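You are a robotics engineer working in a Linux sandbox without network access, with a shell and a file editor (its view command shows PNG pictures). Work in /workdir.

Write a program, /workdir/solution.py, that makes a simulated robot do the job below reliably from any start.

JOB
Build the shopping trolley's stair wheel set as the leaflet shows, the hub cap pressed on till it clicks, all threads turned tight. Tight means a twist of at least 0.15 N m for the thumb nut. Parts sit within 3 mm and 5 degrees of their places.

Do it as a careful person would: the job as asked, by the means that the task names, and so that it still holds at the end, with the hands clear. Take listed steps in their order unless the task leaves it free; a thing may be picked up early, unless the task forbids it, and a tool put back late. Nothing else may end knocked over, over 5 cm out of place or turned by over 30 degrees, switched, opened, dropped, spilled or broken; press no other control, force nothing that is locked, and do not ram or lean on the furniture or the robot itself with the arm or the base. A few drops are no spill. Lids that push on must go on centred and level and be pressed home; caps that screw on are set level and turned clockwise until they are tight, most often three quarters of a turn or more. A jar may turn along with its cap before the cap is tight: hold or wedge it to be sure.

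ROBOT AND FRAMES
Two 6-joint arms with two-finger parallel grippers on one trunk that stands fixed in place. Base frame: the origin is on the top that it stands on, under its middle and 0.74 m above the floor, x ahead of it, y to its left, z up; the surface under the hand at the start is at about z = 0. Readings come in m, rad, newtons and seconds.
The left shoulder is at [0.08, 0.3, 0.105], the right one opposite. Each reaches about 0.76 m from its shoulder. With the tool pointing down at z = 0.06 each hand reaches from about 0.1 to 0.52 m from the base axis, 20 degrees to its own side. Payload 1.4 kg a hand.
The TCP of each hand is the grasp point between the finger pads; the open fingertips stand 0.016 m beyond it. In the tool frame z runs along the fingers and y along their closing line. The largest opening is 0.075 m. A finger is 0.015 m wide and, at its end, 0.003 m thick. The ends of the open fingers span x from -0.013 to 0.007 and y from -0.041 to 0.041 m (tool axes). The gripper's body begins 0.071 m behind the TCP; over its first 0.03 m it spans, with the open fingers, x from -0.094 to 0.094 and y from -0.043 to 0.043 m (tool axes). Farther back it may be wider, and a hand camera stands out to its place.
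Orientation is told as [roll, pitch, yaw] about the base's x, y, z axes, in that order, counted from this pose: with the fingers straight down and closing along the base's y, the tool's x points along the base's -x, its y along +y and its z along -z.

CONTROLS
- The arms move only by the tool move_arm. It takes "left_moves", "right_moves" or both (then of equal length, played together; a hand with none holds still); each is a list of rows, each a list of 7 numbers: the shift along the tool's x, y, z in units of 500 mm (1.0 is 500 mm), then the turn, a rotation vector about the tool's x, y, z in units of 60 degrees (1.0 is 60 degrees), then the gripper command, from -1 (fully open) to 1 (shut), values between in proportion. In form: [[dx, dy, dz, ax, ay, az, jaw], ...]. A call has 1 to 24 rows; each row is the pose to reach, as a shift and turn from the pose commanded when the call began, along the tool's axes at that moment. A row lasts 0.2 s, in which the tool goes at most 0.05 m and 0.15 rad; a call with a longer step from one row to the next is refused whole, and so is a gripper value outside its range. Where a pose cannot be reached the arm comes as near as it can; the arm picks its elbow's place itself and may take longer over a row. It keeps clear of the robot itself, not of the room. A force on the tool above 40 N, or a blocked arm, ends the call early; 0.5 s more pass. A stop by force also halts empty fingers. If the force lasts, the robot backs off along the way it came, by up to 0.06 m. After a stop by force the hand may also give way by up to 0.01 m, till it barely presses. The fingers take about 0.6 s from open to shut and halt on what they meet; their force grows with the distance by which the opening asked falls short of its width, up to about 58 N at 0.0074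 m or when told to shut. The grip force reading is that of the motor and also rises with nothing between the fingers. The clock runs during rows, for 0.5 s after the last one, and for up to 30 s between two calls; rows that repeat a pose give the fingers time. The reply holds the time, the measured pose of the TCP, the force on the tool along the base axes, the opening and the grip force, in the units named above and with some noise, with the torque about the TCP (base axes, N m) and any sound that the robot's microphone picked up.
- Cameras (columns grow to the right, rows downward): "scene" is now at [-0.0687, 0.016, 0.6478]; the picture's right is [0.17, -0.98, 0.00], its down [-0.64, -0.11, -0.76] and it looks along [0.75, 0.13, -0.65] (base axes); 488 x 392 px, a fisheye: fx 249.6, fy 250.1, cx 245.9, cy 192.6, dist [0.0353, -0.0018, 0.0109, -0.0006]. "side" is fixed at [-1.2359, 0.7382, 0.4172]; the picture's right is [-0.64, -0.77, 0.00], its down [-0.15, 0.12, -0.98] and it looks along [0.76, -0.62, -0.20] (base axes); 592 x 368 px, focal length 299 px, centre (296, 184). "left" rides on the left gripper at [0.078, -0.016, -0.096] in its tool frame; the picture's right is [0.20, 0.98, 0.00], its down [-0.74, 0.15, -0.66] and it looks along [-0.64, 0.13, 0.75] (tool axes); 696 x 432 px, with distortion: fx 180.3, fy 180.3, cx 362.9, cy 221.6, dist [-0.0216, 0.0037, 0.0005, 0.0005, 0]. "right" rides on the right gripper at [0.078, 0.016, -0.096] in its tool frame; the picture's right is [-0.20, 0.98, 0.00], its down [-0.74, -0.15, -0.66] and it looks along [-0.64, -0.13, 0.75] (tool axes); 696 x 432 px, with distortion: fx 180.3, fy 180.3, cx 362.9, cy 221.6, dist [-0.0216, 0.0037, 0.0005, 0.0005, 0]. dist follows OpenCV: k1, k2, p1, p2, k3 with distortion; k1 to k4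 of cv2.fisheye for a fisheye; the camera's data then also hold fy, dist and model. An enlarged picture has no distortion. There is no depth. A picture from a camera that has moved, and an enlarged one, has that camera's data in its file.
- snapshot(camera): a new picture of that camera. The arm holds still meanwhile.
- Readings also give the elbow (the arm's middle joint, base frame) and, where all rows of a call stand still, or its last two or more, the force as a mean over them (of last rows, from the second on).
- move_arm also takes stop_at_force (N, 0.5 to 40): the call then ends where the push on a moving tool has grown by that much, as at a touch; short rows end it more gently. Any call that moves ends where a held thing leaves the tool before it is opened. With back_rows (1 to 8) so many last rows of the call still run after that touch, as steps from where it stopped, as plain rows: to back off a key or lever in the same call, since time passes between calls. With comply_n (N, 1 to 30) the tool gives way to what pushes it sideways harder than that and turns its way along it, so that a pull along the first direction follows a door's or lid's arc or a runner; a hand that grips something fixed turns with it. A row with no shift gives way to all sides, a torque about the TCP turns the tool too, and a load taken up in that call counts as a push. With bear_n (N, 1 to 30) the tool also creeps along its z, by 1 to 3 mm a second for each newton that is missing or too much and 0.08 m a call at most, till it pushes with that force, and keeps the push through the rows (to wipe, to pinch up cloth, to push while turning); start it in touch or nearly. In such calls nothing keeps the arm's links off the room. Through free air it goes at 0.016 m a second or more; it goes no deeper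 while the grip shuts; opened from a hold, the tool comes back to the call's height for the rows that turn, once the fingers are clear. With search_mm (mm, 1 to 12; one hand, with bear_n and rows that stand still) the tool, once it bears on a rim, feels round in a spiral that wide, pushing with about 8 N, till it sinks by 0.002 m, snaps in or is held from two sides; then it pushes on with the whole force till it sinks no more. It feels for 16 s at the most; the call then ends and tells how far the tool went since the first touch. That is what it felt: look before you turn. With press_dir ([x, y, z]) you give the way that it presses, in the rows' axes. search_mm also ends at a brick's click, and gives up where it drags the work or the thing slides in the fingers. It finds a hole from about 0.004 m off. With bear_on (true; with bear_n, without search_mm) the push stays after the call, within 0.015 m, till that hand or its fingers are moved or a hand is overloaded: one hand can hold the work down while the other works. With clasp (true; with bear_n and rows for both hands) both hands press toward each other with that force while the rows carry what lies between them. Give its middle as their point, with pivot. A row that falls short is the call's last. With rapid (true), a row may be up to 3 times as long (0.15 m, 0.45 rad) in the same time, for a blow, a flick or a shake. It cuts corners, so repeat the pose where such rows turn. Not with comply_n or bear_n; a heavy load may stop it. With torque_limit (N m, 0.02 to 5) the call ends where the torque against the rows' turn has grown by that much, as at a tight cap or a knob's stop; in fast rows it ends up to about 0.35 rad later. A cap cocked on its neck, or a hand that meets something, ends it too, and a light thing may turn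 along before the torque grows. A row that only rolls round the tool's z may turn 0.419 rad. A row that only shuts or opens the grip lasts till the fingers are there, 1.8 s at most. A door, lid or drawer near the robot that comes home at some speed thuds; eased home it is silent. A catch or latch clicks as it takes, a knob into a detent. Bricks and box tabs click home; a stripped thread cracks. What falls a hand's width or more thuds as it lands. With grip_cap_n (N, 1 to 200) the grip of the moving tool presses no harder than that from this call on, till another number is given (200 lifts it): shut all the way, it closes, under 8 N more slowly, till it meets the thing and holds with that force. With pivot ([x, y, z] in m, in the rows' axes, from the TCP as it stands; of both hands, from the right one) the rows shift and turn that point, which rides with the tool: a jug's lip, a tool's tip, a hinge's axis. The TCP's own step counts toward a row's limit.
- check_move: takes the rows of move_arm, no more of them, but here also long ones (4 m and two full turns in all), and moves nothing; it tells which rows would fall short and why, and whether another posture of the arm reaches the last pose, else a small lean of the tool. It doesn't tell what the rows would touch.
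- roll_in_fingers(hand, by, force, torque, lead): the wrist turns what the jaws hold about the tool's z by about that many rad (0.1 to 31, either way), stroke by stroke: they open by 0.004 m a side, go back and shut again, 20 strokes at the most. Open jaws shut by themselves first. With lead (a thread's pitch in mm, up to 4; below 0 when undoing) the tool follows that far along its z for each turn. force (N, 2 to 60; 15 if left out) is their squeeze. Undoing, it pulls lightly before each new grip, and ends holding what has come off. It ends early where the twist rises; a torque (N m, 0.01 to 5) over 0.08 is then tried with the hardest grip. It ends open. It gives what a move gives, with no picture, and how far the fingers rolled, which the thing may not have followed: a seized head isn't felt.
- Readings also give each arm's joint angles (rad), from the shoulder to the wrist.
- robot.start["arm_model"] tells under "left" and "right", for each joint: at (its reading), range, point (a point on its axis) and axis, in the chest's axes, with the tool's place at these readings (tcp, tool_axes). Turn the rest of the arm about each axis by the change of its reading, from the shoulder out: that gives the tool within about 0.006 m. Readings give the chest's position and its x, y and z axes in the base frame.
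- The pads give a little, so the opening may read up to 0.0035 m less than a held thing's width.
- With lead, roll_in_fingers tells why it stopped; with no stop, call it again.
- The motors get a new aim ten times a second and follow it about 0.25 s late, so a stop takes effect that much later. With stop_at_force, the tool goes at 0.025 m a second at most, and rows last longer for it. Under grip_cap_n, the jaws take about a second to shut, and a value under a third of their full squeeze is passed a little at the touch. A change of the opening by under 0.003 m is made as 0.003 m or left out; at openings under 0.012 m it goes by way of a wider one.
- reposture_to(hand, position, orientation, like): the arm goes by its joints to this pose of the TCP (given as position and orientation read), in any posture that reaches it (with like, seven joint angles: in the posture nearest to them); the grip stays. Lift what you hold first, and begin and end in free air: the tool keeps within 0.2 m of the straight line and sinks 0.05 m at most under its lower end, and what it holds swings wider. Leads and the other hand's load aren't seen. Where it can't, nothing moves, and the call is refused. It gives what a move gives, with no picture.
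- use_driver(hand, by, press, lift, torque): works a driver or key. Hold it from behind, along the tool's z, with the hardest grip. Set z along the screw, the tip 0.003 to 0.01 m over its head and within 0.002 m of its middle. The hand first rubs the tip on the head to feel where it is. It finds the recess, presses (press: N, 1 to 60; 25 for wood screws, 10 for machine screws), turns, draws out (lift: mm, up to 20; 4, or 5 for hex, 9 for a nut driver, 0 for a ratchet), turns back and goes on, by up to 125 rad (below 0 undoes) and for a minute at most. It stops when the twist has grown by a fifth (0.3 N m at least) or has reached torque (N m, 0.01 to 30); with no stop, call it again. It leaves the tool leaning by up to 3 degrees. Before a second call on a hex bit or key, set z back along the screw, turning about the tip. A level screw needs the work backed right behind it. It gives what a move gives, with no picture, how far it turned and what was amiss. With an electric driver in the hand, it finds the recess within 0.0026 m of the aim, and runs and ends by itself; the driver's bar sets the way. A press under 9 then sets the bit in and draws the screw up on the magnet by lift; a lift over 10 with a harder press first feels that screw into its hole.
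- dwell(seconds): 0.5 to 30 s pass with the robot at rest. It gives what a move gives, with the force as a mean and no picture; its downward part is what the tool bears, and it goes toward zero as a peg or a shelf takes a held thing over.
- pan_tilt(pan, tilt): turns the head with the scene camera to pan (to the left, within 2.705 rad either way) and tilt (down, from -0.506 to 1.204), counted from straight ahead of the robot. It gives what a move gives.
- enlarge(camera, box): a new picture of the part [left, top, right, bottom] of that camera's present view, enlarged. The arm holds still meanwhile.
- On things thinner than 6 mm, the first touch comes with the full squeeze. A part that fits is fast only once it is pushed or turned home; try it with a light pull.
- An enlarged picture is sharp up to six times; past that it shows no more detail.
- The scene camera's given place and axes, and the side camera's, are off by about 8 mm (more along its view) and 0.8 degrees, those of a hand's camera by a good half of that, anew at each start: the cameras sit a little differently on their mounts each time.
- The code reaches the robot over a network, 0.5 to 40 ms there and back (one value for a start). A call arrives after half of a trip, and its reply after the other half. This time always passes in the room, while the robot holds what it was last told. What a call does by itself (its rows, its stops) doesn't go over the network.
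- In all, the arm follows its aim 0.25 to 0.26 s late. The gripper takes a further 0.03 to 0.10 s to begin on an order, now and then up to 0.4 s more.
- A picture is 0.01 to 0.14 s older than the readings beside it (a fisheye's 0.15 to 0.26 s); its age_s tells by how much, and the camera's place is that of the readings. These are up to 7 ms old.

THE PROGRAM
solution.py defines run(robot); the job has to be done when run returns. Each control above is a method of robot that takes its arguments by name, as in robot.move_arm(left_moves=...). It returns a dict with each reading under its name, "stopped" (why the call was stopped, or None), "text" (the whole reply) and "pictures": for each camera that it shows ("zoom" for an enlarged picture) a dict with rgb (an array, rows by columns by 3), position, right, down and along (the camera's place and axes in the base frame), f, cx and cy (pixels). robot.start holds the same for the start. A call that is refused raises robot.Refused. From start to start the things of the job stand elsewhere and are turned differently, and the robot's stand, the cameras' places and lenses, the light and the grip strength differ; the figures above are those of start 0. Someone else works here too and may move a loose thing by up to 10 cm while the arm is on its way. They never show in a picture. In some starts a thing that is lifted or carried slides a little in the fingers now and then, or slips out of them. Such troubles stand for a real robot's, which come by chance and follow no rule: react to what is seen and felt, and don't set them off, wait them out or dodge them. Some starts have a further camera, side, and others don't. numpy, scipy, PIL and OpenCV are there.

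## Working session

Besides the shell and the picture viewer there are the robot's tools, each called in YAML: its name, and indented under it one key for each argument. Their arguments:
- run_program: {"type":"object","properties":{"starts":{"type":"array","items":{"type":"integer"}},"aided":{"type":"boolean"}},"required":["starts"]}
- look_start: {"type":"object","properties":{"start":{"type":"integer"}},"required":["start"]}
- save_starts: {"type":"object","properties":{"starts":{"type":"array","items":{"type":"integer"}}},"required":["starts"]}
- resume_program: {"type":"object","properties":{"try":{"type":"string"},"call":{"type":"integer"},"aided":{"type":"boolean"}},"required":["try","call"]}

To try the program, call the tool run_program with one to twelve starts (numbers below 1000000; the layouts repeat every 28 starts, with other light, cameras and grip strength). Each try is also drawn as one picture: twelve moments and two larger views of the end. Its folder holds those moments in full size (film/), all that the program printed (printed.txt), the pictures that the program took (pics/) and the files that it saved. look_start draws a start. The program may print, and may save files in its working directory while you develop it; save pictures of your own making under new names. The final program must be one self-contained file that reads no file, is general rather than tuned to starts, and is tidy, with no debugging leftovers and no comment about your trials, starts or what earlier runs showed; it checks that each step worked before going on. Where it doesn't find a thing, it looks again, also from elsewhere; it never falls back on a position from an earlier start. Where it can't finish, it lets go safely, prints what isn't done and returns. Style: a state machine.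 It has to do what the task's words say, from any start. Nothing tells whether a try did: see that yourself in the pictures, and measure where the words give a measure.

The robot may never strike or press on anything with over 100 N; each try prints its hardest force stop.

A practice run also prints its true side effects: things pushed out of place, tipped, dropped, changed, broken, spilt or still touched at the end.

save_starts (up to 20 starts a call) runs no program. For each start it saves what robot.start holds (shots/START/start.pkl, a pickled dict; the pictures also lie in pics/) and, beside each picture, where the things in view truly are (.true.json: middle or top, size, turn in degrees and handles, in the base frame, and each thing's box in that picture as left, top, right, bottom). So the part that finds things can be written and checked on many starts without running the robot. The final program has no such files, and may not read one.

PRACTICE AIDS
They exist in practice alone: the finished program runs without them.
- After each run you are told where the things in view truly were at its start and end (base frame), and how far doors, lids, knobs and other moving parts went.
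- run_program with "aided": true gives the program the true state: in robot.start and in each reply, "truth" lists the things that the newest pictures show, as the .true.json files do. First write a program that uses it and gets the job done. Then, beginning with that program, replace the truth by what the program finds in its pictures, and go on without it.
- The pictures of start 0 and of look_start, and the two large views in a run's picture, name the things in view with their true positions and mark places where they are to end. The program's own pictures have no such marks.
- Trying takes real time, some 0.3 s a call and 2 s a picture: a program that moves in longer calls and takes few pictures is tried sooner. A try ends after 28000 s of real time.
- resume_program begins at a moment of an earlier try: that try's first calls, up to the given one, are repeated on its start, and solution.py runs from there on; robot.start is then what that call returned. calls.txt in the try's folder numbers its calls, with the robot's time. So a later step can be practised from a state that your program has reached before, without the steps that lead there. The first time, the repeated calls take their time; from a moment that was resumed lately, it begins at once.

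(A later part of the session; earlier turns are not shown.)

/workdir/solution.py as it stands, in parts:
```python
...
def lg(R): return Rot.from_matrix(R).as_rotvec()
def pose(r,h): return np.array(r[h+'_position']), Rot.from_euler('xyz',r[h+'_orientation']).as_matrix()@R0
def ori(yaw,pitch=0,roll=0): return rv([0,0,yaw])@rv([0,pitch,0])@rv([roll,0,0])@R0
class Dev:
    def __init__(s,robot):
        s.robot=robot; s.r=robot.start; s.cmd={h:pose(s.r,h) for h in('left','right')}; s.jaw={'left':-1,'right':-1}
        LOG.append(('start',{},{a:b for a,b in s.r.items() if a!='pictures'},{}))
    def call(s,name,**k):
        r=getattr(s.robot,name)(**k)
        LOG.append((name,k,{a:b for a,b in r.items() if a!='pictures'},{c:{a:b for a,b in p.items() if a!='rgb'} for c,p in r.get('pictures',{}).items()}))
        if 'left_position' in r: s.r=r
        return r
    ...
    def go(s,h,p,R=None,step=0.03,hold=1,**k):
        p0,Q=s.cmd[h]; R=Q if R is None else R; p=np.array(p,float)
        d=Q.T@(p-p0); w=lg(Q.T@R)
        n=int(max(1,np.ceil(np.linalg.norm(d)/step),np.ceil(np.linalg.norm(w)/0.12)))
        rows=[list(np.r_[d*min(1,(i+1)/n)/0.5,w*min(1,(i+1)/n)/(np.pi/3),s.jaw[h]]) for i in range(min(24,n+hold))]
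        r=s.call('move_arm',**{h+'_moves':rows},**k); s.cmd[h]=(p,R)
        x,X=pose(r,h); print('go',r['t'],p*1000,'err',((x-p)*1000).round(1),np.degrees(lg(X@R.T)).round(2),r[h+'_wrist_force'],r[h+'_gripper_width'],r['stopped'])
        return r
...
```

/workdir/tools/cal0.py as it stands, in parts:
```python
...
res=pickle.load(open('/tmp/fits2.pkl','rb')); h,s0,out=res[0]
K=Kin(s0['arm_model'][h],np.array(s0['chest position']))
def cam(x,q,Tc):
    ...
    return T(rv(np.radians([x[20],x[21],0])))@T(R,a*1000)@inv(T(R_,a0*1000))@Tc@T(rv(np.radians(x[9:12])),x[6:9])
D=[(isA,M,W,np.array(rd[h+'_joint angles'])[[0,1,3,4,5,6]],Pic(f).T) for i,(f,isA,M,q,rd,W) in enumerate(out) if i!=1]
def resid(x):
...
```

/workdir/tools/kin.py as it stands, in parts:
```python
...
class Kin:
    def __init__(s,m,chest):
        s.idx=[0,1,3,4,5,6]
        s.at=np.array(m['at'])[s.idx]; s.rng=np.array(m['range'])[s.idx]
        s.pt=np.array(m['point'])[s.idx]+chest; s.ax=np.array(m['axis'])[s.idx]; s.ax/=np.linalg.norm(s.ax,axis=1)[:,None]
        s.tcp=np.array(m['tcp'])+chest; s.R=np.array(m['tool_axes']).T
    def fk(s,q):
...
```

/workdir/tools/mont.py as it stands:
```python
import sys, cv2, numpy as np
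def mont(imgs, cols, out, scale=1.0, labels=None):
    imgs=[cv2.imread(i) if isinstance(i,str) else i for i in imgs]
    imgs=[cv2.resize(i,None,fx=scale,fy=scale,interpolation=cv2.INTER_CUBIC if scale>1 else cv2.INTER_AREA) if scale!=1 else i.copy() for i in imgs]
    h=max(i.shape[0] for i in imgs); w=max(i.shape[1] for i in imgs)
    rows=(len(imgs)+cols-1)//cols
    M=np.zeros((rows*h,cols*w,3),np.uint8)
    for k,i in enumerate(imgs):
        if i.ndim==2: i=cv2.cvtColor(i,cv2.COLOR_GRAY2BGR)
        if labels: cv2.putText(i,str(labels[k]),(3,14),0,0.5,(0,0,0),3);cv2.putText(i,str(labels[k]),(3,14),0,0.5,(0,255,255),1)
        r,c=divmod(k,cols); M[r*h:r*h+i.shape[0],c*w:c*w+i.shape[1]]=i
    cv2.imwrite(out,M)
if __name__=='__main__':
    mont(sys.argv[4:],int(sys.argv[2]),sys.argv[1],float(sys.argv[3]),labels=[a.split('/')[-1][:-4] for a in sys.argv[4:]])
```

View /workdir/view/a.png

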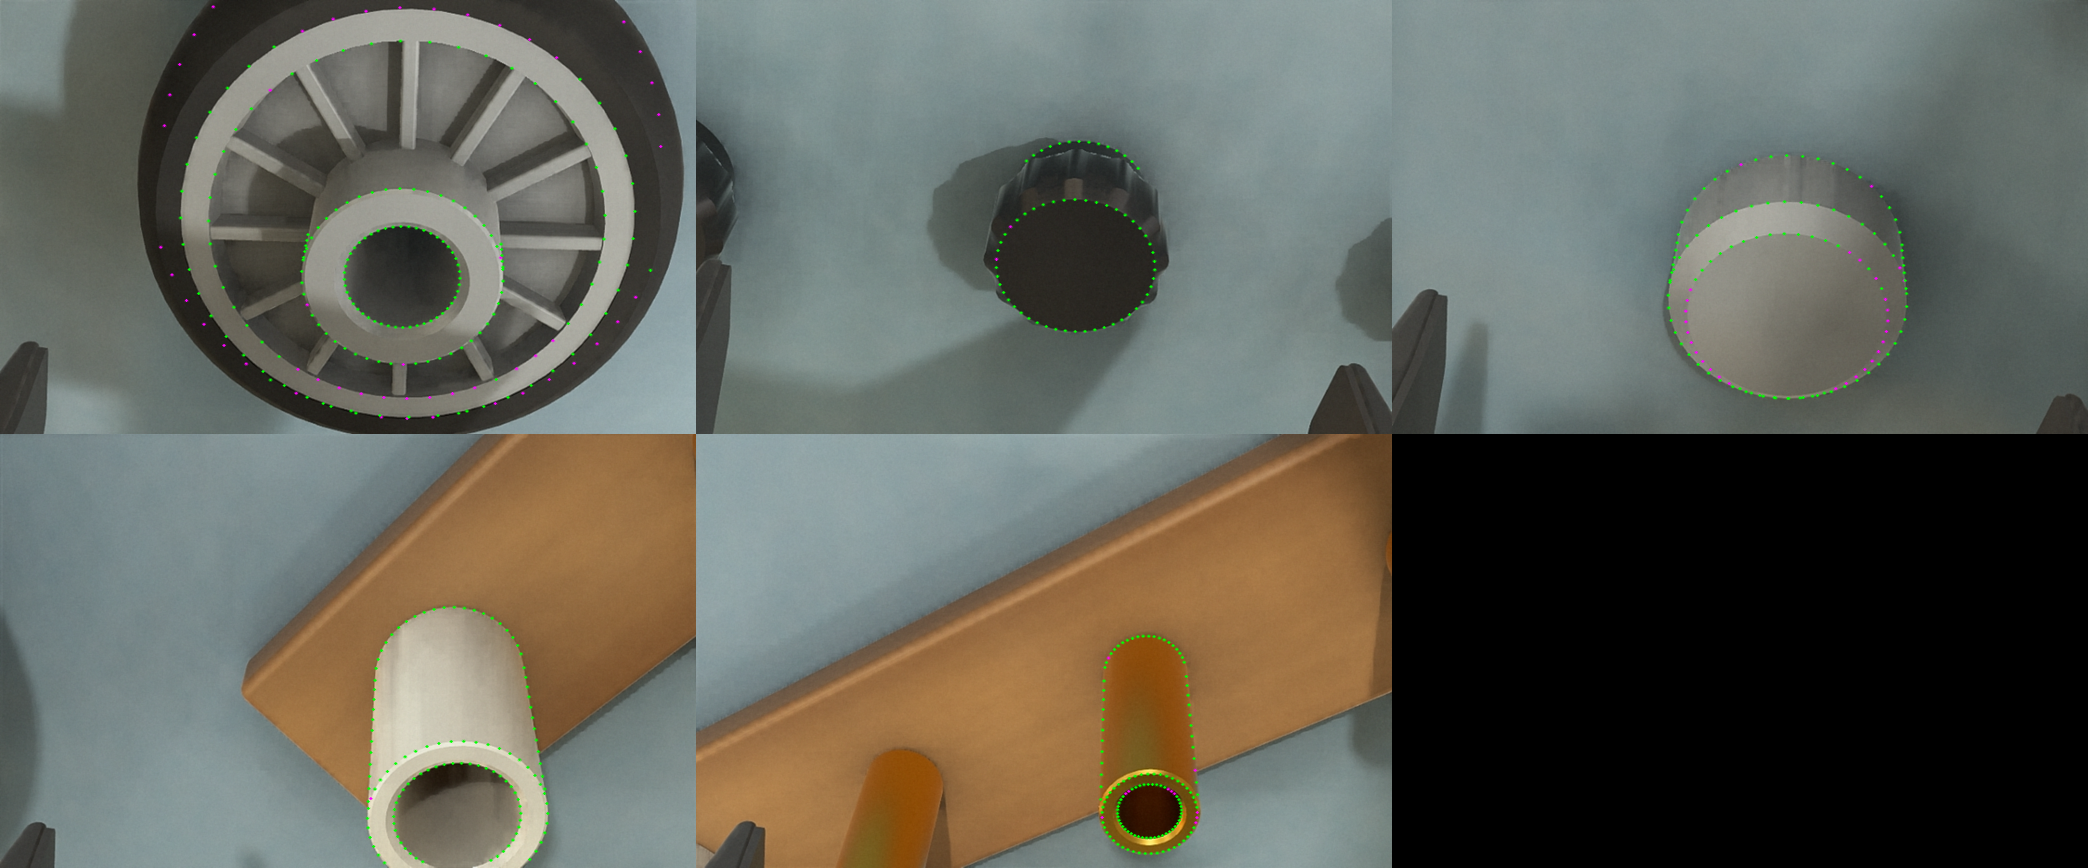

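```bash
cd /workdir; mkdir -p src
cat > src/10_head.py <<'E'
"""Builds the shopping trolley's stair wheel set.

Order of the leaflet: spacer tube, three bushes, three wheels, outer plate, three thumb nuts and
the hub cap, all onto the axle plate, which stays where it lies.

The head camera finds the parts. A hand's camera then calibrates its arm on them and measures, by
fitting edge models, both the part in the fingers and the place that it goes to.

Lengths are in mm and angles in rad. A frame is a 4 x 4 matrix.
"""
from collections import namedtuple
from dataclasses import dataclass
from itertools import product

import cv2
import numpy as np
from numpy.linalg import inv, norm
from scipy.ndimage import gaussian_filter1d, maximum_filter
from scipy.optimize import least_squares
from scipy.spatial.transform import Rotation

DEG = np.pi / 180
THIRD = 2 * np.pi / 3


class Trouble(Exception):
    """A step did not work out."""


# ---------------------------------------------------------------------------------------------
# Frames
# ---------------------------------------------------------------------------------------------

def frame(shift=(0, 0, 0), spin=(0, 0, 0)):
    """The frame, or stack of frames, with this shift and this rotation vector."""
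    shift, spin = np.broadcast_arrays(np.array(shift, float), np.array(spin, float))
    result = np.tile(np.eye(4), shift.shape[:-1] + (1, 1))
    result[..., :3, :3] = Rotation.from_rotvec(spin.copy()).as_matrix()
    result[..., :3, 3] = shift
    return result


def offset(step):
    """The frame of six numbers: shift and rotation vector."""
    step = np.asarray(step, float)
    return frame(step[..., :3], step[..., 3:])


def offset_of(pose):
    return np.r_[pose[:3, 3], Rotation.from_matrix(pose[:3, :3]).as_rotvec()]


def carry(pose, points):
    """Points, given in a frame, in that frame's parent."""
    return np.asarray(points, float) @ pose[:3, :3].T + pose[:3, 3]


def raised(pose, height):
    return frame((0, 0, height)) @ pose


def between(start, end, share):
    """The frame that lies this share of the straight way from start to end."""
    return start @ offset(share * offset_of(inv(start) @ end))


def heading(vector):
    return np.arctan2(vector[1], vector[0])


def wrapped(angle, period=2 * np.pi):
    return (angle + period / 2) % period - period / 2


def tilt_of(pose):
    return np.arccos(np.clip(pose[2, 2], -1, 1))


def level(pose, height=0.0):
    """The pose set upright at this height."""
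    return frame((pose[0, 3], pose[1, 3], height), (0, 0, heading(pose[:, 0])))


def apart(one, other):
    """The distance of two frames, seen from above."""
    return norm(one[:2, 3] - other[:2, 3])


FINGERS_DOWN = frame(spin=(0, np.pi, 0))


def tool_pose(place, yaw, lean=0.0):
    """The tool pointing down, its camera looking toward yaw, its fingers leaning that way."""
    return frame(place, (0, 0, yaw)) @ frame(spin=(0, -lean, 0)) @ FINGERS_DOWN


E
cat > src/20_shapes.py <<'E'
# ---------------------------------------------------------------------------------------------
# Shapes. Each tells its edges as seen from an eye, and which points lie inside it.
# A body is a list of (shape, frame).
# ---------------------------------------------------------------------------------------------

def ring(radius, height, count=None):
    """Points and tangents of a level circle."""
    count = count or int(np.clip(4 * radius, 20, 72))
    angle = (np.arange(count) + 0.3) * 2 * np.pi / count
    cos, sin, zero = np.cos(angle), np.sin(angle), 0 * angle
    return np.c_[radius * cos, radius * sin, zero + height], np.c_[-sin, cos, zero]


def line(start, end, count, margin=0.08):
    """Points and tangents of a straight edge."""
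    start, way = np.array(start, float), np.subtract(end, start)
    share = np.linspace(margin, 1 - margin, count)[:, None]
    return start + share * way, np.tile(way / norm(way), (count, 1))


def joined(pieces):
    return tuple(np.concatenate(column) for column in zip(*pieces))


class Lathe:
    """A round shape: its profile and its sharp rings as (radius, height), its wall as
    (radius, from, to)."""

    def __init__(self, profile, bore=0.0, rings=(), wall=None):
        self.radii, self.heights = np.array(profile, float).T
        self.bore, self.rings, self.wall = bore, rings, wall
        self.radius, self.height = self.radii.max(), self.heights[-1]

    def edges(self, eye):
        pieces = [ring(*one) for one in self.rings]
        if self.wall and norm(eye[:2]) > 3 * self.wall[0]:
            radius, low, high = self.wall
            for side in (-1, 1):
                angle = heading(eye) + side * np.arccos(radius / norm(eye[:2]))
                x, y = radius * np.cos(angle), radius * np.sin(angle)
                pieces.append(line((x, y, low), (x, y, high), int(4 + (high - low) / 3)))
        return joined(pieces)

    def holds(self, points, margin):
        radius, height = np.hypot(points[..., 0], points[..., 1]), points[..., 2]
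        return ((height > self.heights[0] - margin) & (height < self.height + margin)
                & (radius < np.interp(height, self.heights, self.radii) + margin)
                & (radius > (self.bore - margin if self.bore else -1)))


class Star:
    """The three-armed plate."""
    arm, tip, waist, height = 60.0, 13.9, 26.1, 6.5
    radius = arm + tip

    def __init__(self, hole=None):
        self.hole = hole
        corner = self.waist * np.array([np.cos(THIRD / 2), np.sin(THIRD / 2), 0])
        to_corner = corner - (self.arm, 0, 0)
        self.slant = heading(to_corner) - np.arccos(self.tip / norm(to_corner))
        angle = np.linspace(0.08, 1, 7) * self.slant
        outward = np.c_[np.cos(angle), np.sin(angle), 0 * angle]
        arc = (self.arm, 0, 0) + self.tip * outward
        half = joined([(arc, np.cross((0, 0, 1), outward)), line(arc[-1], corner, 14)])
        whole = joined([half, (half[0] * (1, -1, 1), half[1] * (-1, 1, 1))])
        self.outline = joined([[carry(frame(spin=(0, 0, k * THIRD)), column) for column in whole]
                               for k in range(3)])

    def edges(self, eye):
        points, tangents = self.outline
        faces_eye = (np.cross(tangents, (0, 0, 1)) * (eye - points)).sum(1) > 0
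        pieces = [(points + np.outer(np.where(faces_eye, 0.9, 5.4), (0, 0, 1)), tangents)]
        if self.hole:
            points, tangents = ring(self.hole, self.height)
            pieces += [(carry(axle, points), tangents) for axle in AXLES]
        return joined(pieces)

    def holds(self, points, margin):
        radius = np.hypot(points[..., 0], points[..., 1])
        angle = np.abs(wrapped(np.arctan2(points[..., 1], points[..., 0]), THIRD))
        x, y = radius * np.cos(angle) - self.arm, radius * np.sin(angle)
        from_axle = np.hypot(x, y)
        out = np.where(np.arctan2(y, x) < self.slant, from_axle,
                       x * np.cos(self.slant) + y * np.sin(self.slant))
        inside = (out < self.tip + margin) & (np.abs(points[..., 2] - 3.2) < 2.8 + margin)
        return inside & (from_axle > self.hole - margin) if self.hole else inside


class Fingers:
    """The two fingers at one opening, in the tool's frame."""
    tip = 15.0
    front = 7.0
    back_z, back_x = (-60, -26.6, -12.6, 3.4, 14.3), (-62, -41.2, -29.6, -16.0, -3.6)
    outer_z, outer_y = (-60, -39.6, -12.2, 15.0), (27.5, 19.0, 7.66, 2.83)
    radius, height = 100.0, 0.0

    def __init__(self, opening):
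        self.half = opening / 2

    def pad(self, z):
        return self.half - 0.19 + 0.042 * (self.tip - z)

    def edges(self, eye):
        pieces = []
        for side in (-1, 1):
            outer = [(self.front, side * (self.half + y), z)
                     for y, z in zip(self.outer_y[1:], self.outer_z[1:])]
            back = [(x, side * self.pad(z), z) for x, z in zip(self.back_x[1:], self.back_z[1:])]
            pieces += [line(a, b, 14) for a, b in zip(outer, outer[1:])]
            pieces += [line(a, b, 8, 0.12) for a, b in zip(back, back[1:])]
            pieces.append(line((self.front, side * (self.half + 0.8), self.tip),
                               (self.front, side * (self.half + 2.1), self.tip), 4))
        return joined(pieces)

    def holds(self, points, margin):
        x, y, z = points[..., 0], np.abs(points[..., 1]), points[..., 2]
        fingers = ((z < self.tip + margin) & (x < self.front + margin)
                   & (x > np.interp(z, self.back_z, self.back_x) - margin)
                   & (y > self.pad(z) - margin)
                   & (y < self.half + np.interp(z, self.outer_z, self.outer_y) + margin))
        return fingers | ((z < -52) & (x < 12) & (x > -75) & (y < 65))


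HOME = np.eye(4)
AXLES = [frame((Star.arm * np.cos(k * THIRD), Star.arm * np.sin(k * THIRD), 0)) for k in range(3)]

PIN = Lathe([(4, 6.5), (4, 62), (3, 64)], rings=[(3, 64), (4, 62)], wall=(4, 8, 61))
SPIGOT = Lathe([(7.9, 6.5), (7.9, 18.5)], 4.45, [(7.9, 17.9), (4.45, 18.1)])
BOSS = Lathe([(13, 6.5), (13, 18.5)], 4.4, [(13, 17.7), (4.4, 17.7)])
SPACER = Lathe([(12, 0), (12, 42)], 8.5, [(12, 0.3), (12, 41.4), (8.5, 41)], (12, 1, 41))
BUSH = Lathe([(6.75, 0), (6.75, 42)], 4.4, [(6.75, 0.3), (6.55, 41.7), (4.4, 40.9)], (6.75, 1, 41))
WHEEL = Lathe([(13, 0), (13, 10.6), (34, 10.7), (38, 17), (38, 23), (34, 28.9), (13, 29), (13, 40)],
              7.5, [(30.7, 29.3), (26.8, 29.3), (13, 39.6), (7.5, 39.2)], (13, 31, 39))
NUT = Lathe([(10.9, 0), (10.9, 3), (13, 4), (13, 14.5), (11, 17)], rings=[(10.9, 0.5), (11, 17)])
CAP = Lathe([(17, 0), (17, 13.1), (14.2, 16.5)], rings=[(17, 0.2), (17, 13.1), (14.2, 16.5)],
            wall=(17, 1, 12))


def placed(body, pose):
    return [(shape, pose @ place) for shape, place in body]


def inside(body, points, margin):
    """Which of the points lie in the body, grown by the margin."""
    result = np.zeros(points.shape[:-1], bool)
    for shape, place in body:
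        local = carry(inv(place), points)
        near = (local ** 2).sum(-1) < (np.hypot(shape.radius, shape.height) + 2 * abs(margin)) ** 2
        result[near] |= shape.holds(local[near], margin)
    return result


def in_sight(points, eye, body, hiders):
    """Which points of a body are hidden neither by itself nor by the hiders."""
    way = (eye - points) / norm(eye - points, axis=1, keepdims=True)
    steps = np.r_[np.arange(1, 12, 1.0), np.arange(12, 110, 2.2)]
    rays = points[:, None] + way[:, None] * steps[:, None]
    return ~(inside(body, rays, -0.4) | inside(hiders, rays, 0.8)).any(1)


def visible_edges(body, eye, hiders=()):
    """Points and tangents of those edges of a body that the eye sees."""
    pieces = []
    for shape, place in body:
        points, tangents = shape.edges(carry(inv(place), eye))
        pieces.append((carry(place, points), tangents @ place[:3, :3].T))
    points, tangents = joined(pieces)
    seen = in_sight(points, eye, body, hiders)
    return points[seen], tangents[seen]


E
cat > src/30_vision.py <<'E'
# ---------------------------------------------------------------------------------------------
# Pictures, and fitting a body's edges to them
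# ---------------------------------------------------------------------------------------------

def camera_frame(data):
    """The frame that a picture's data give for its camera."""
    axes = np.array([data["right"], data["down"], data["along"]], float).T
    return frame(1000 * np.array(data["position"]), Rotation.from_matrix(axes).as_rotvec())


class Picture:
    """An enlarged picture, with the best known frame of its camera."""

    def __init__(self, data, camera):
        self.rgb = cv2.GaussianBlur(np.asarray(data["rgb"], np.float32), (0, 0), 0.6)
        self.focal, self.centre = data["f"], np.array([data["cx"], data["cy"]]) - 0.5
        self.size = np.array(self.rgb.shape[1::-1])
        self.camera = camera

    @property
    def eye(self):
        return self.camera[:3, 3]

    def project(self, points):
        local = carry(inv(self.camera), points)
        return local[..., :2] / np.maximum(local[..., 2:], 1e-3) * self.focal + self.centre

    def shows(self, pixels, border=4):
        return ((pixels > border) & (pixels < self.size - 1 - border)).all(-1)

    def scale(self, point):
        """Pixels per mm at a point."""
        return self.focal / max(carry(inv(self.camera), point)[2], 30.0)

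    def normals(self, points, tangents):
        along = self.project(points + 0.05 * tangents) - self.project(points)
        return along[:, ::-1] * (1, -1) / (norm(along, axis=1, keepdims=True) + 1e-9)

    def edge_field(self, blur):
        """Per pixel a complex number: its size tells how clear an edge is there, its angle is
        twice that of the edge's normal."""
        shade = np.log(cv2.GaussianBlur(self.rgb, (0, 0), max(0.5, blur / 3)) + 25)
        slope = (cv2.Sobel(shade, -1, 1, 0) + 1j * cv2.Sobel(shade, -1, 0, 1)) / 8
        field = (slope ** 2).sum(2) / ((np.abs(slope) ** 2).sum(2) + (0.03 / max(1, blur / 2)) ** 2)
        return sum(unit * cv2.GaussianBlur(np.ascontiguousarray(part), (0, 0), blur / 2)
                   for unit, part in ((1, field.real), (1j, field.imag)))

    def nearest_edges(self, pixels, normals, reach):
        """How far along each normal the likeliest edge lies, and a weight for its clearness."""
        steps = np.arange(-reach - 3, reach + 3.01, 0.5)
        across = pixels[:, None] + normals[:, None] * steps[:, None]
        profile = 0
        for aside in (-2, -1, 0, 1, 2):
            spots = (across + aside * (normals[:, ::-1] * (1, -1))[:, None]).astype(np.float32)
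            profile = profile + cv2.remap(self.rgb, spots[..., 0], spots[..., 1], cv2.INTER_LINEAR,
                                          borderMode=cv2.BORDER_REPLICATE) / 5
        slope = 2 * norm(gaussian_filter1d(profile, 1.5, axis=1, order=1), axis=2)
        clear = slope / (profile.mean(2) + 25)
        peak = (slope >= maximum_filter(slope, (1, 3))) & (np.abs(steps) <= reach)
        score = peak * np.minimum(clear, 0.2) * np.exp(-0.5 * (steps / (0.6 * reach)) ** 2)
        rows, best = np.arange(len(pixels)), np.clip(score.argmax(1), 1, len(steps) - 2)
        before, at, after = (slope[rows, best + k] for k in (-1, 0, 1))
        shift = 0.25 * (before - after) / np.minimum(before - 2 * at + after, -1e-6)
        weight = np.clip((clear[rows, best] - 0.012) / 0.03, 0, 1) * (score[rows, best] > 0)
        return steps[best] + np.clip(shift, -0.5, 0.5), weight


Fit = namedtuple("Fit", "pose match count doubt")
Fit.__doc__ = """A body's pose, the share and the number of its edge points that were found in
the pictures, and the covariance of the pose about the pivot."""


def coarse_offsets(picture, edges, pivot, reach, keep):
    """The offsets about the pivot, within reach, that best lay the edges on the picture's."""
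    points, tangents = edges
    thin = max(1, len(points) // 150)
    points, tangents = points[::thin], tangents[::thin]
    local = carry(inv(pivot), points)
    scale = picture.scale(points.mean(0))
    travel = np.asarray(reach) * np.r_[1, 1, 1, [norm(local, axis=1).mean()] * 3]
    moving = travel > 0
    step = max(0.6, 1.5 / scale, (np.prod(2 * travel[moving]) / 9000) ** (1 / moving.sum()))
    counts = 2 * np.ceil(travel / step).astype(int) + 1
    grid = np.stack(np.meshgrid(*[np.linspace(-r, r, n) for r, n in zip(reach, counts)],
                                indexing="ij"), -1).reshape(-1, 6)
    moves = pivot @ offset(grid)
    pixels = picture.project(local @ moves[:, :3, :3].transpose(0, 2, 1) + moves[:, None, :3, 3])
    shown = picture.shows(pixels)
    column, row = np.rint(pixels * shown[..., None]).astype(int).transpose(2, 0, 1)
    wanted = (picture.normals(points, tangents) @ (1, -1j)) ** 2
    score = ((picture.edge_field(step * scale)[row, column] * wanted).real * shown).mean(1)
    peaks = np.flatnonzero(score >= maximum_filter(score.reshape(counts), 5).ravel())
    return grid[peaks[np.argsort(-score[peaks])[:keep]]]


def refine(pictures, edges, pivot, start, spread):
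    """Gauss-Newton on the distances of model edges from picture edges. The offset about the pivot
    is drawn toward zero with these standard deviations."""
    step, prior = np.array(start, float), np.diag(1 / np.square(spread))
    for reach_mm in (1.8, 1.2, 0.8, 0.5, 0.4):
        moved = pivot @ offset(step) @ inv(pivot)
        rows = []
        for picture, (points, tangents) in zip(pictures, edges):
            points, tangents = carry(moved, points), tangents @ moved[:3, :3].T
            shown = picture.shows(picture.project(points))
            if not shown.any():
                continue
            points, tangents = points[shown], tangents[shown]
            pixels, normals = picture.project(points), picture.normals(points, tangents)
            scale = picture.scale(points.mean(0))
            reach = max(2.0, reach_mm * scale, 2.2 * reach_mm)
            gap, weight = picture.nearest_edges(pixels, normals, reach)
            push = np.stack([((picture.project(points + 0.01 * axis) - pixels) * normals).sum(1)
                             for axis in pivot[:3, :3].T], 1) / 0.01
            lever = carry(inv(pivot), points) - step[:3]
            each = np.ones(len(gap))
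            rows.append((np.c_[push, np.cross(lever, push)], gap, weight,
                         each * max(0.5, reach / 5), each * np.hypot(1, 0.25 * scale),
                         each * max(1.0, 0.2 * scale)))
        if not rows:
            return step, 0.0, 0, inv(prior)
        slope, gap, weight, soft, noise, near = joined(rows)
        change = np.zeros(6)
        for _ in range(6):
            trust = weight / (1 + ((gap - slope @ change) / soft) ** 2) / noise ** 2
            firmness = slope.T @ (slope * trust[:, None]) + prior
            change = np.linalg.solve(firmness, slope.T @ (trust * gap) - prior @ step)
        step += change
    found = (np.abs(gap - slope @ change) < near) & (weight > 0.3)
    return step, found.mean(), found.sum(), inv(firmness)


def fit(pictures, body, guess, spread, reach=None, pivot=None, hiders=()):
    """Fits a body to pictures. Spread (how sure the guess is) and reach (how far to search) are
    six numbers each: shifts and turns about the pivot, which is the guess unless given."""
    pivot = guess if pivot is None else pivot

    def pose_at(step):
        return pivot @ offset(step) @ inv(pivot) @ guess

    def edges_at(step):
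        back = guess @ inv(pose_at(step))
        points, tangents = visible_edges(placed(body, pose_at(step)), pictures[0].eye, hiders)
        return carry(back, points), tangents @ back[:3, :3].T

    starts = [np.zeros(6)]
    edges = edges_at(starts[0])
    if len(edges[0]) < 10:
        return Fit(guess, 0.0, 0, np.diag(np.square(spread)))
    if reach is not None:
        starts += list(coarse_offsets(pictures[0], edges, pivot, reach, 3))
    trials = [refine(pictures, [edges] * len(pictures), pivot, start, spread) for start in starts]
    step = max(trials, key=lambda trial: trial[2])[0]
    step, match, count, doubt = refine(pictures, [edges_at(step)] * len(pictures), pivot, step,
                                       spread)
    return Fit(pose_at(step), match, count, doubt)


E
cat > src/40_arm.py <<'E'
# ---------------------------------------------------------------------------------------------
# The robot
# ---------------------------------------------------------------------------------------------

class Rig:
    """The robot, with its latest readings and its cameras."""

    def __init__(self, robot):
        self.robot, self.readings = robot, robot.start
        self.lenses = {name: dict(data, size=np.array(np.shape(data["rgb"])[1::-1]), rgb=None)
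                       for name, data in robot.start["pictures"].items()}

    def call(self, control, **arguments):
        try:
            reply = getattr(self.robot, control)(**arguments)
        except self.robot.Refused as refusal:
            raise Trouble(f"{control} was refused: {refusal}") from refusal
        if "left_position" in reply:
            self.readings = reply
        return reply

    def enlarge(self, camera, directions):
        """An enlarged picture that takes in these directions (camera axes), as far as it can."""
        lens = self.lenses[camera]
        aside = norm(directions[:, :2], axis=1, keepdims=True) + 1e-9
        angle = np.minimum(np.arctan2(aside, directions[:, 2:]), 1.15)
        radius = angle if lens.get("model") == "fisheye" else np.tan(angle)
        radius = radius * (1 + lens["dist"][0] * radius ** 2 + lens["dist"][1] * radius ** 4)
        pixels = directions[:, :2] / aside * radius * lens["f"] + (lens["cx"], lens["cy"])
        low, high = np.clip([pixels.min(0), pixels.max(0)], 0, lens["size"])
        shape = lens["size"] if camera != "scene" else np.full(2, lens["size"].min())
        half = shape / 2 * np.clip(((high - low) / shape).max(), 1 / 6, 1)
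        middle = np.clip((low + high) / 2, half, lens["size"] - half)
        box = [int(round(value)) for value in np.r_[middle - half, middle + half]]
        return self.call("enlarge", camera=camera, box=box)["pictures"]["zoom"]


Sighting = namedtuple("Sighting", "joints read thing seen doubt")
Sighting.__doc__ = """A thing on the table as the hand's camera saw it, for the calibration."""


class Arm:
    """One arm. Poses are true ones, unless named 'read': as the motors tell them."""
    USED = [0, 1, 3, 4, 5, 6]
    OPEN = 75.0
    # The errors: six joint offsets, the base's tilt about x and y, the shoulder's sag with reach,
    # and an offset of the tool.
    ERROR_MEAN = np.r_[np.zeros(7), -0.9 * DEG, np.zeros(7)]
    ERROR_SPREAD = np.r_[np.array([0.7, 2, 2, 3, 3, 3, 0.4, 0.4, 0.3]) * DEG, 1, 1, 1,
                         np.full(3, 0.25 * DEG)]

    def __init__(self, rig, hand):
        self.rig, self.hand = rig, hand
        start = rig.readings
        model, chest = start["arm_model"][hand], np.eye(4)
        chest[:3, :3] = np.array(start["chest axes"]).T
        chest[:3, 3] = 1000 * np.array(start["chest position"])
        self.zero = np.array(model["at"])[self.USED]
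        self.limits = np.array(model["range"])[self.USED].T
        self.points = carry(chest, 1000 * np.array(model["point"])[self.USED])
        self.axes = np.array(model["axis"])[self.USED] @ chest[:3, :3].T
        self.axes /= norm(self.axes, axis=1, keepdims=True)
        self.tool_at_zero = chest @ frame(1000 * np.array(model["tcp"]), Rotation.from_matrix(
            np.array(model["tool_axes"]).T).as_rotvec())
        self.base = self.points[0, :2]
        self.read_mount = inv(self.read) @ camera_frame(start["pictures"][hand])
        self.mount = self.read_mount
        self.error, self.sightings, self.calibrated = self.ERROR_MEAN, [], False
        self.aim, self.asked_opening = self.read, self.OPEN

    # -- readings

    def reading(self, name):
        return np.array(self.rig.readings[f"{self.hand}_{name}"], float)

    @property
    def read(self):
        spin = Rotation.from_euler("xyz", self.reading("orientation")).as_rotvec()
        return frame(1000 * self.reading("position"), spin) @ FINGERS_DOWN

    @property
    def joints(self):
        return self.reading("joint angles")[self.USED]

    @property
    def opening(self):
        return 1000 * float(self.reading("gripper_width"))

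    @property
    def tool(self):
        return self.correction(self.joints) @ self.read

    # -- kinematics

    def chain(self, joints):
        """The tool's frame, and the frames of the links."""
        turns = frame(spin=self.axes * (joints - self.zero)[:, None])
        turns[:, :3, 3] = self.points - np.einsum("kij,kj->ki", turns[:, :3, :3], self.points)
        links = [HOME]
        for turn in turns:
            links.append(links[-1] @ turn)
        return links[-1] @ self.tool_at_zero, np.array(links[:-1])

    def correction(self, joints, error=None):
        """What turns the read pose into the true one, at these joint angles."""
        error = self.error if error is None else error
        read = self.chain(joints)[0]
        bent = joints + error[:6]
        bent[1] += error[8] * (norm(read[:2, 3] - self.base) - 280) / 100
        foot = frame(self.points[0])
        return (foot @ frame(spin=(error[6], error[7], 0)) @ inv(foot) @ self.chain(bent)[0]
                @ offset(error[9:]) @ inv(read))

    def solve(self, read, joints=None):
        """The joint angles that come nearest to a read pose, and by how many mm they miss it."""
        if joints is None:
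            joints = np.array([heading(read[:2, 3] - self.base) * self.axes[0, 2],
                               0.3, 1.6, 1.2, np.pi / 2, 0])
        for _ in range(40):
            tool, links = self.chain(joints)
            miss = np.r_[read[:3, 3] - tool[:3, 3], 200 * offset_of(read @ inv(tool))[3:]]
            if norm(miss) < 0.02:
                break
            axes = np.einsum("kij,kj->ki", links[:, :3, :3], self.axes)
            points = np.einsum("kij,kj->ki", links[:, :3, :3], self.points) + links[:, :3, 3]
            slope = np.c_[np.cross(axes, tool[:3, 3] - points), 200 * axes].T
            change = np.linalg.solve(slope.T @ slope + 20 * np.eye(6), slope.T @ miss)
            change *= min(1, 0.5 / np.abs(change).max())
            joints = np.clip(joints + change, self.limits[0] + 0.03, self.limits[1] - 0.03)
        return joints, norm(miss)

    def read_for(self, pose):
        """The read pose at which the tool truly stands at this pose, with its joint angles and
        by how much they miss."""
        read, joints = pose, None
        for _ in range(3):
            joints, miss = self.solve(read, joints)
            read = inv(self.correction(joints)) @ pose
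        return read, joints, miss

    def reaches(self, pose):
        _, joints, miss = self.read_for(pose)
        return miss < 0.5 and joints[2] > 0.45

    # -- moving

    def rows_for(self, reads):
        units = np.r_[[500] * 3, [np.pi / 3] * 3]
        jaw = float(np.clip(1 - 2 * self.asked_opening / self.OPEN, -1, 1))
        return [[*map(float, offset_of(inv(self.aim) @ read) / units), jaw] for read in reads]

    def play(self, reads, **options):
        """Runs through read poses, one a row."""
        for first in range(0, len(reads), 24):
            part = reads[first:first + 24]
            reply = self.rig.call("move_arm", **{f"{self.hand}_moves": self.rows_for(part)},
                                  **options)
            self.aim = part[-1]
            if reply["stopped"] or norm(self.aim[:3, 3] - self.read[:3, 3]) > 25:
                self.aim = self.read
                break
        return reply

    @staticmethod
    def paced(way, pace):
        """Rows along a way of poses, at most pace mm apart, starting and ending gently."""
        steps = [offset_of(inv(a) @ b) for a, b in zip(way, way[1:])]
        marks = np.cumsum([0] + [max(norm(s[:3]) / pace, norm(s[3:]) / 0.11, 1e-6) for s in steps])
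        count = int(np.ceil(1.25 * marks[-1]))
        share = np.arange(1, count + 1) / count
        share -= 0.25 * np.sin(2 * np.pi * share) / (2 * np.pi)
        places = np.interp(share * marks[-1], marks, np.arange(len(way)))
        legs = np.minimum(places.astype(int), len(way) - 2)
        return [between(way[leg], way[leg + 1], place - leg) for leg, place in zip(legs, places)]

    def move(self, pose, pace=20.0, **options):
        """Goes straight to a pose."""
        read = self.read_for(pose)[0]
        return self.play(self.paced([self.aim, read], pace) + [read], **options)

    def nudge(self, pose, gain=1.0):
        """Shifts the aim by what the tool still lacks to a pose, since soft joints trail it."""
        read, wanted = self.read, inv(self.correction(self.joints)) @ pose
        aim = self.aim @ offset(gain * offset_of(inv(read) @ wanted))
        return self.play(self.paced([self.aim, aim], 8.0) + [aim])

    def settle(self, pose, within=0.5, tries=6):
        """Nudges the tool in free air until it stands at a pose."""
        for _ in range(tries):
            lack = pose[:3, 3] - self.tool[:3, 3]
            turn = norm(offset_of(inv(self.tool) @ pose)[3:])
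            if norm(lack[:2]) < within and abs(lack[2]) < 1.5 * within and turn < 0.5 * DEG:
                break
            self.nudge(pose, 0.9)

    def jaws(self, opening, **options):
        self.asked_opening = opening
        return self.play([self.aim], **options)

    # -- seeing

    def look(self, points, border=6.0):
        """An enlarged picture of these points and of the border round them."""
        local = carry(inv(self.tool @ self.mount), points)
        corners = border * np.array([(-1, -1, 0), (-1, 1, 0), (1, -1, 0), (1, 1, 0)])
        data = self.rig.enlarge(self.hand, (local[:, None] + corners).reshape(-1, 3))
        read = camera_frame(data) @ inv(self.read_mount)
        picture = Picture(data, self.correction(self.joints) @ read @ self.mount)
        picture.read, picture.tool = read, picture.camera @ inv(self.mount)
        picture.fingers = [(Fingers(self.opening), picture.tool)]
        return picture

    def calibrate_mount(self):
        """Finds where the camera truly sits, from the open fingers."""
        picture = self.look(carry(self.tool, [(7, y, z) for y in (-55, 55) for z in (15, -30)]), 10)
        picture.camera = self.read_mount
        found = fit([picture], [(Fingers(self.opening), HOME)], HOME,
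                    [8, 8, 8, 0.3 * DEG, 0.3 * DEG, 0.3 * DEG], [12, 12, 16, 0, 0, 0],
                    pivot=self.read_mount)
        if found.match < 0.6:
            return False
        self.mount = inv(found.pose) @ self.read_mount
        return True

    def calibrate_joints(self):
        """Fits the arm's errors so that all sightings of a thing show it at one place on the
        table."""
        play = np.diag(np.square(np.r_[0.35, 0.35, 0.3, np.array([0.15, 0.15, 0.1]) * DEG]))
        weights = [inv(np.linalg.cholesky(one.doubt + play)) for one in self.sightings]
        things = list({id(one.thing): one.thing for one in self.sightings}.values())
        groups = [[id(thing) for thing in things].index(id(one.thing)) for one in self.sightings]
        count = len(self.error)

        def poses(values):
            return [thing.pose @ frame((x, y, 0), (0, 0, yaw * DEG))
                    for thing, (x, y, yaw) in zip(things, values[count:].reshape(-1, 3))]

        def misses(values):
            error, places = self.ERROR_MEAN + values[:count] * self.ERROR_SPREAD, poses(values)
            return np.concatenate([values[:count], values[count:] / 100] + [
                weight @ offset_of(inv(places[group]) @ self.correction(one.joints, error)
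                                   @ one.read @ self.mount @ one.seen)
                for one, weight, group in zip(self.sightings, weights, groups)])

        start = np.r_[(self.error - self.ERROR_MEAN) / self.ERROR_SPREAD, np.zeros(3 * len(things))]
        result = least_squares(misses, start, loss="soft_l1", f_scale=3, max_nfev=15)
        self.error = self.ERROR_MEAN + result.x[:count] * self.ERROR_SPREAD
        for thing, pose in zip(things, poses(result.x)):
            thing.pose = pose
        return np.sqrt(np.mean(result.fun[len(start):] ** 2))


E
cat > tools/build.py <<'E'
"""build.py final | dev [extra.py ...] [--resume RUN CALL]"""
import sys,glob,base64,pickle,zlib,os
os.chdir('/workdir')
src=''.join(open(f).read() for f in sorted(glob.glob('src/*.py')))
open('core.py','w').write(src)
a=sys.argv[1:]
if a and a[0]=='final': open('solution.py','w').write(src.rstrip()+'\n')
elif a:
    out=src+open('tools/devtail.py').read(); state='None'
    if '--resume' in a:
        i=a.index('--resume'); ck=pickle.load(open(a[i+1]+'/ckpt.pkl','rb')); state=repr(base64.b64encode(ck[int(a[i+2])]).decode()); a=a[:i]
    out+=f'\nRESUME={state}\n'
    for f in a[1:]: out+='\n'+open(f).read()
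    open('solution.py','w').write(out)
    compile(out,'solution.py','exec')
E
cat > tools/dv.py <<'E'
import sys,json,pickle,glob; sys.path.insert(0,'/workdir'); sys.path.insert(0,'/workdir/tools')
from core import *
from mont import mont
np.set_printoptions(precision=2,suppress=True,linewidth=200)
def load(path,camera=None):
    j=json.load(open(path+'.json')); j['rgb']=cv2.imread(path+'.png')[...,::-1].copy(); return Picture(j,camera_frame(j) if camera is None else camera)
def overlay(p,body,pose,hiders=(),im=None,z=1):
    if im is None: im=cv2.resize(np.clip(p.rgb[...,::-1],0,255).astype(np.uint8),None,fx=z,fy=z,interpolation=cv2.INTER_CUBIC)
    P,Tn=visible_edges(placed(body,pose),p.eye,hiders); ok=p.shows(p.project(P)); P,Tn=P[ok],Tn[ok]
    if len(P):
        uv=p.project(P); sc=p.scale(P.mean(0)); g,w=p.nearest_edges(uv,p.normals(P,Tn),max(2,0.4*sc))
        for a,gg,ww in zip(uv,g,w): cv2.circle(im,tuple(np.round(((a+.5)*z-.5)*16).astype(int)),14,(0,255,0) if ww>0.3 and abs(gg)<max(1,0.2*sc) else (255,0,255),-1,cv2.LINE_AA,4)
    return im
E
python3 tools/build.py; cat > /tmp/t9.py <<'E'
import sys; sys.path.insert(0,'tools')
from dv import *
import time
AX=[(Star(),HOME),(SPIGOT,HOME)]+[(PIN,a) for a in AXLES]; RED=[(Star(4.3),HOME),(BOSS,HOME)]
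res=pickle.load(open('/tmp/fits2.pkl','rb')); ims=[]
for st in (0,17):
  for k,(f,isA,M,q,rd,W) in enumerate(res[st][2][:12]):
    p=load(f); t=time.time(); r=fit([p],AX if isA else RED,W,[20,20,8,3*DEG,3*DEG,5*DEG],[28,28,0,0,0,7*DEG])
    print(st,k,isA,round(r.match,2),r.count,offset_of(inv(p.camera@M)@r.pose)*[1,1,1,57,57,57],np.sqrt(np.diag(r.doubt))*[1,1,1,57,57,57],round(time.time()-t,2))
    if k in(1,5,10): ims.append(overlay(p,AX if isA else RED,r.pose))
mont(ims,3,'view/a.png')
E
python3 /tmp/t9.py
```

```text
0 0 True 0.54 222 [-3.   -0.67 -4.33 -2.25 -0.44 -2.83] [0.1  0.12 0.27 0.17 0.14 0.06] 0.5
0 1 True 0.53 220 [ 0.4  -2.65  1.78 -5.73 -0.48 -0.96] [0.11 0.17 0.29 0.17 0.15 0.07] 0.35
0 2 True 0.58 241 [  0.47  -0.39 -10.05  -0.43  -0.15   0.52] [0.1  0.14 0.24 0.18 0.14 0.08] 0.32
0 3 True 0.48 197 [  5.32   0.53 -10.24  -3.68  -1.89  -2.84] [0.14 0.14 0.26 0.19 0.14 0.1 ] 0.31
0 4 True 0.56 230 [ 3.36 -1.08 -5.18 -1.21 -3.    0.07] [0.16 0.12 0.27 0.15 0.21 0.1 ] 0.31
0 5 False 1.0 257 [-0.04  0.05 -0.19  0.12 -0.14 -0.  ] [0.08 0.07 0.28 0.34 0.28 0.08] 0.44
0 6 False 0.98 254 [-0.02 -0.01 -0.45 -0.14 -0.06  0.01] [0.08 0.13 0.33 0.3  0.28 0.09] 0.37
0 7 False 0.99 256 [-0.06  0.04 -0.21  0.22 -0.12  0.02] [0.11 0.07 0.29 0.35 0.27 0.1 ] 0.33
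0 8 False 0.99 255 [-0.03  0.07 -0.24 -0.03 -0.08 -0.02] [0.1  0.06 0.26 0.31 0.25 0.09] 0.34
0 9 False 0.98 209 [-0.05  0.08 -0.24 -0.09 -0.06 -0.01] [0.09 0.1  0.31 0.25 0.22 0.09] 0.34
0 10 True 0.47 195 [  1.82  -1.27 -11.52  -0.82  -2.35   0.28] [0.09 0.16 0.27 0.24 0.13 0.06] 0.31
0 11 True 0.48 200 [  1.23  -2.03 -11.78  -1.18  -1.29   0.95] [0.1  0.13 0.26 0.19 0.13 0.07] 0.38
17 0 True 0.77 321 [-0.08  0.07 -0.29 -0.06  0.2  -0.06] [0.08 0.1  0.23 0.16 0.11 0.05] 0.36
17 1 True 0.72 298 [ 0.1   0.1  -0.6   0.36 -0.37 -0.02] [0.11 0.13 0.29 0.14 0.14 0.06] 0.31
17 2 True 0.82 336 [-0.01  0.02 -0.23 -0.01 -0.02  0.02] [0.09 0.09 0.21 0.14 0.12 0.07] 0.32
17 3 True 0.81 334 [-0.   -0.   -0.45  0.01  0.15 -0.02] [0.1  0.09 0.21 0.13 0.12 0.08] 0.31
17 4 True 0.76 316 [-0.05  0.13 -0.51  0.15  0.09 -0.1 ] [0.09 0.11 0.25 0.13 0.13 0.07] 0.31
17 5 False 0.99 255 [-0.08  0.03 -0.3  -0.07  0.07 -0.07] [0.09 0.18 0.4  0.34 0.35 0.13] 0.48
17 6 False 1.0 258 [-0.04  0.05 -0.25  0.16 -0.15  0.02] [0.11 0.07 0.28 0.34 0.25 0.09] 0.41
17 7 False 1.0 258 [-0.    0.04 -0.46 -0.11 -0.11  0.01] [0.08 0.08 0.31 0.34 0.31 0.08] 0.36
17 8 False 0.99 256 [-0.01  0.04 -0.43 -0.06 -0.11  0.  ] [0.07 0.07 0.27 0.31 0.28 0.08] 0.36
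17 9 False 0.99 255 [-0.08  0.05 -0.22  0.33 -0.2   0.09] [0.16 0.08 0.35 0.37 0.27 0.11] 0.35
17 10 True 0.79 323 [-0.55 -1.02  4.83 -3.94  3.43  0.46] [0.14 0.12 0.28 0.13 0.13 0.06] 0.34
17 11 True 0.73 302 [-0.28 -0.49  3.87 -4.76  2.68  0.08] [0.11 0.13 0.28 0.14 0.14 0.06] 0.44
```

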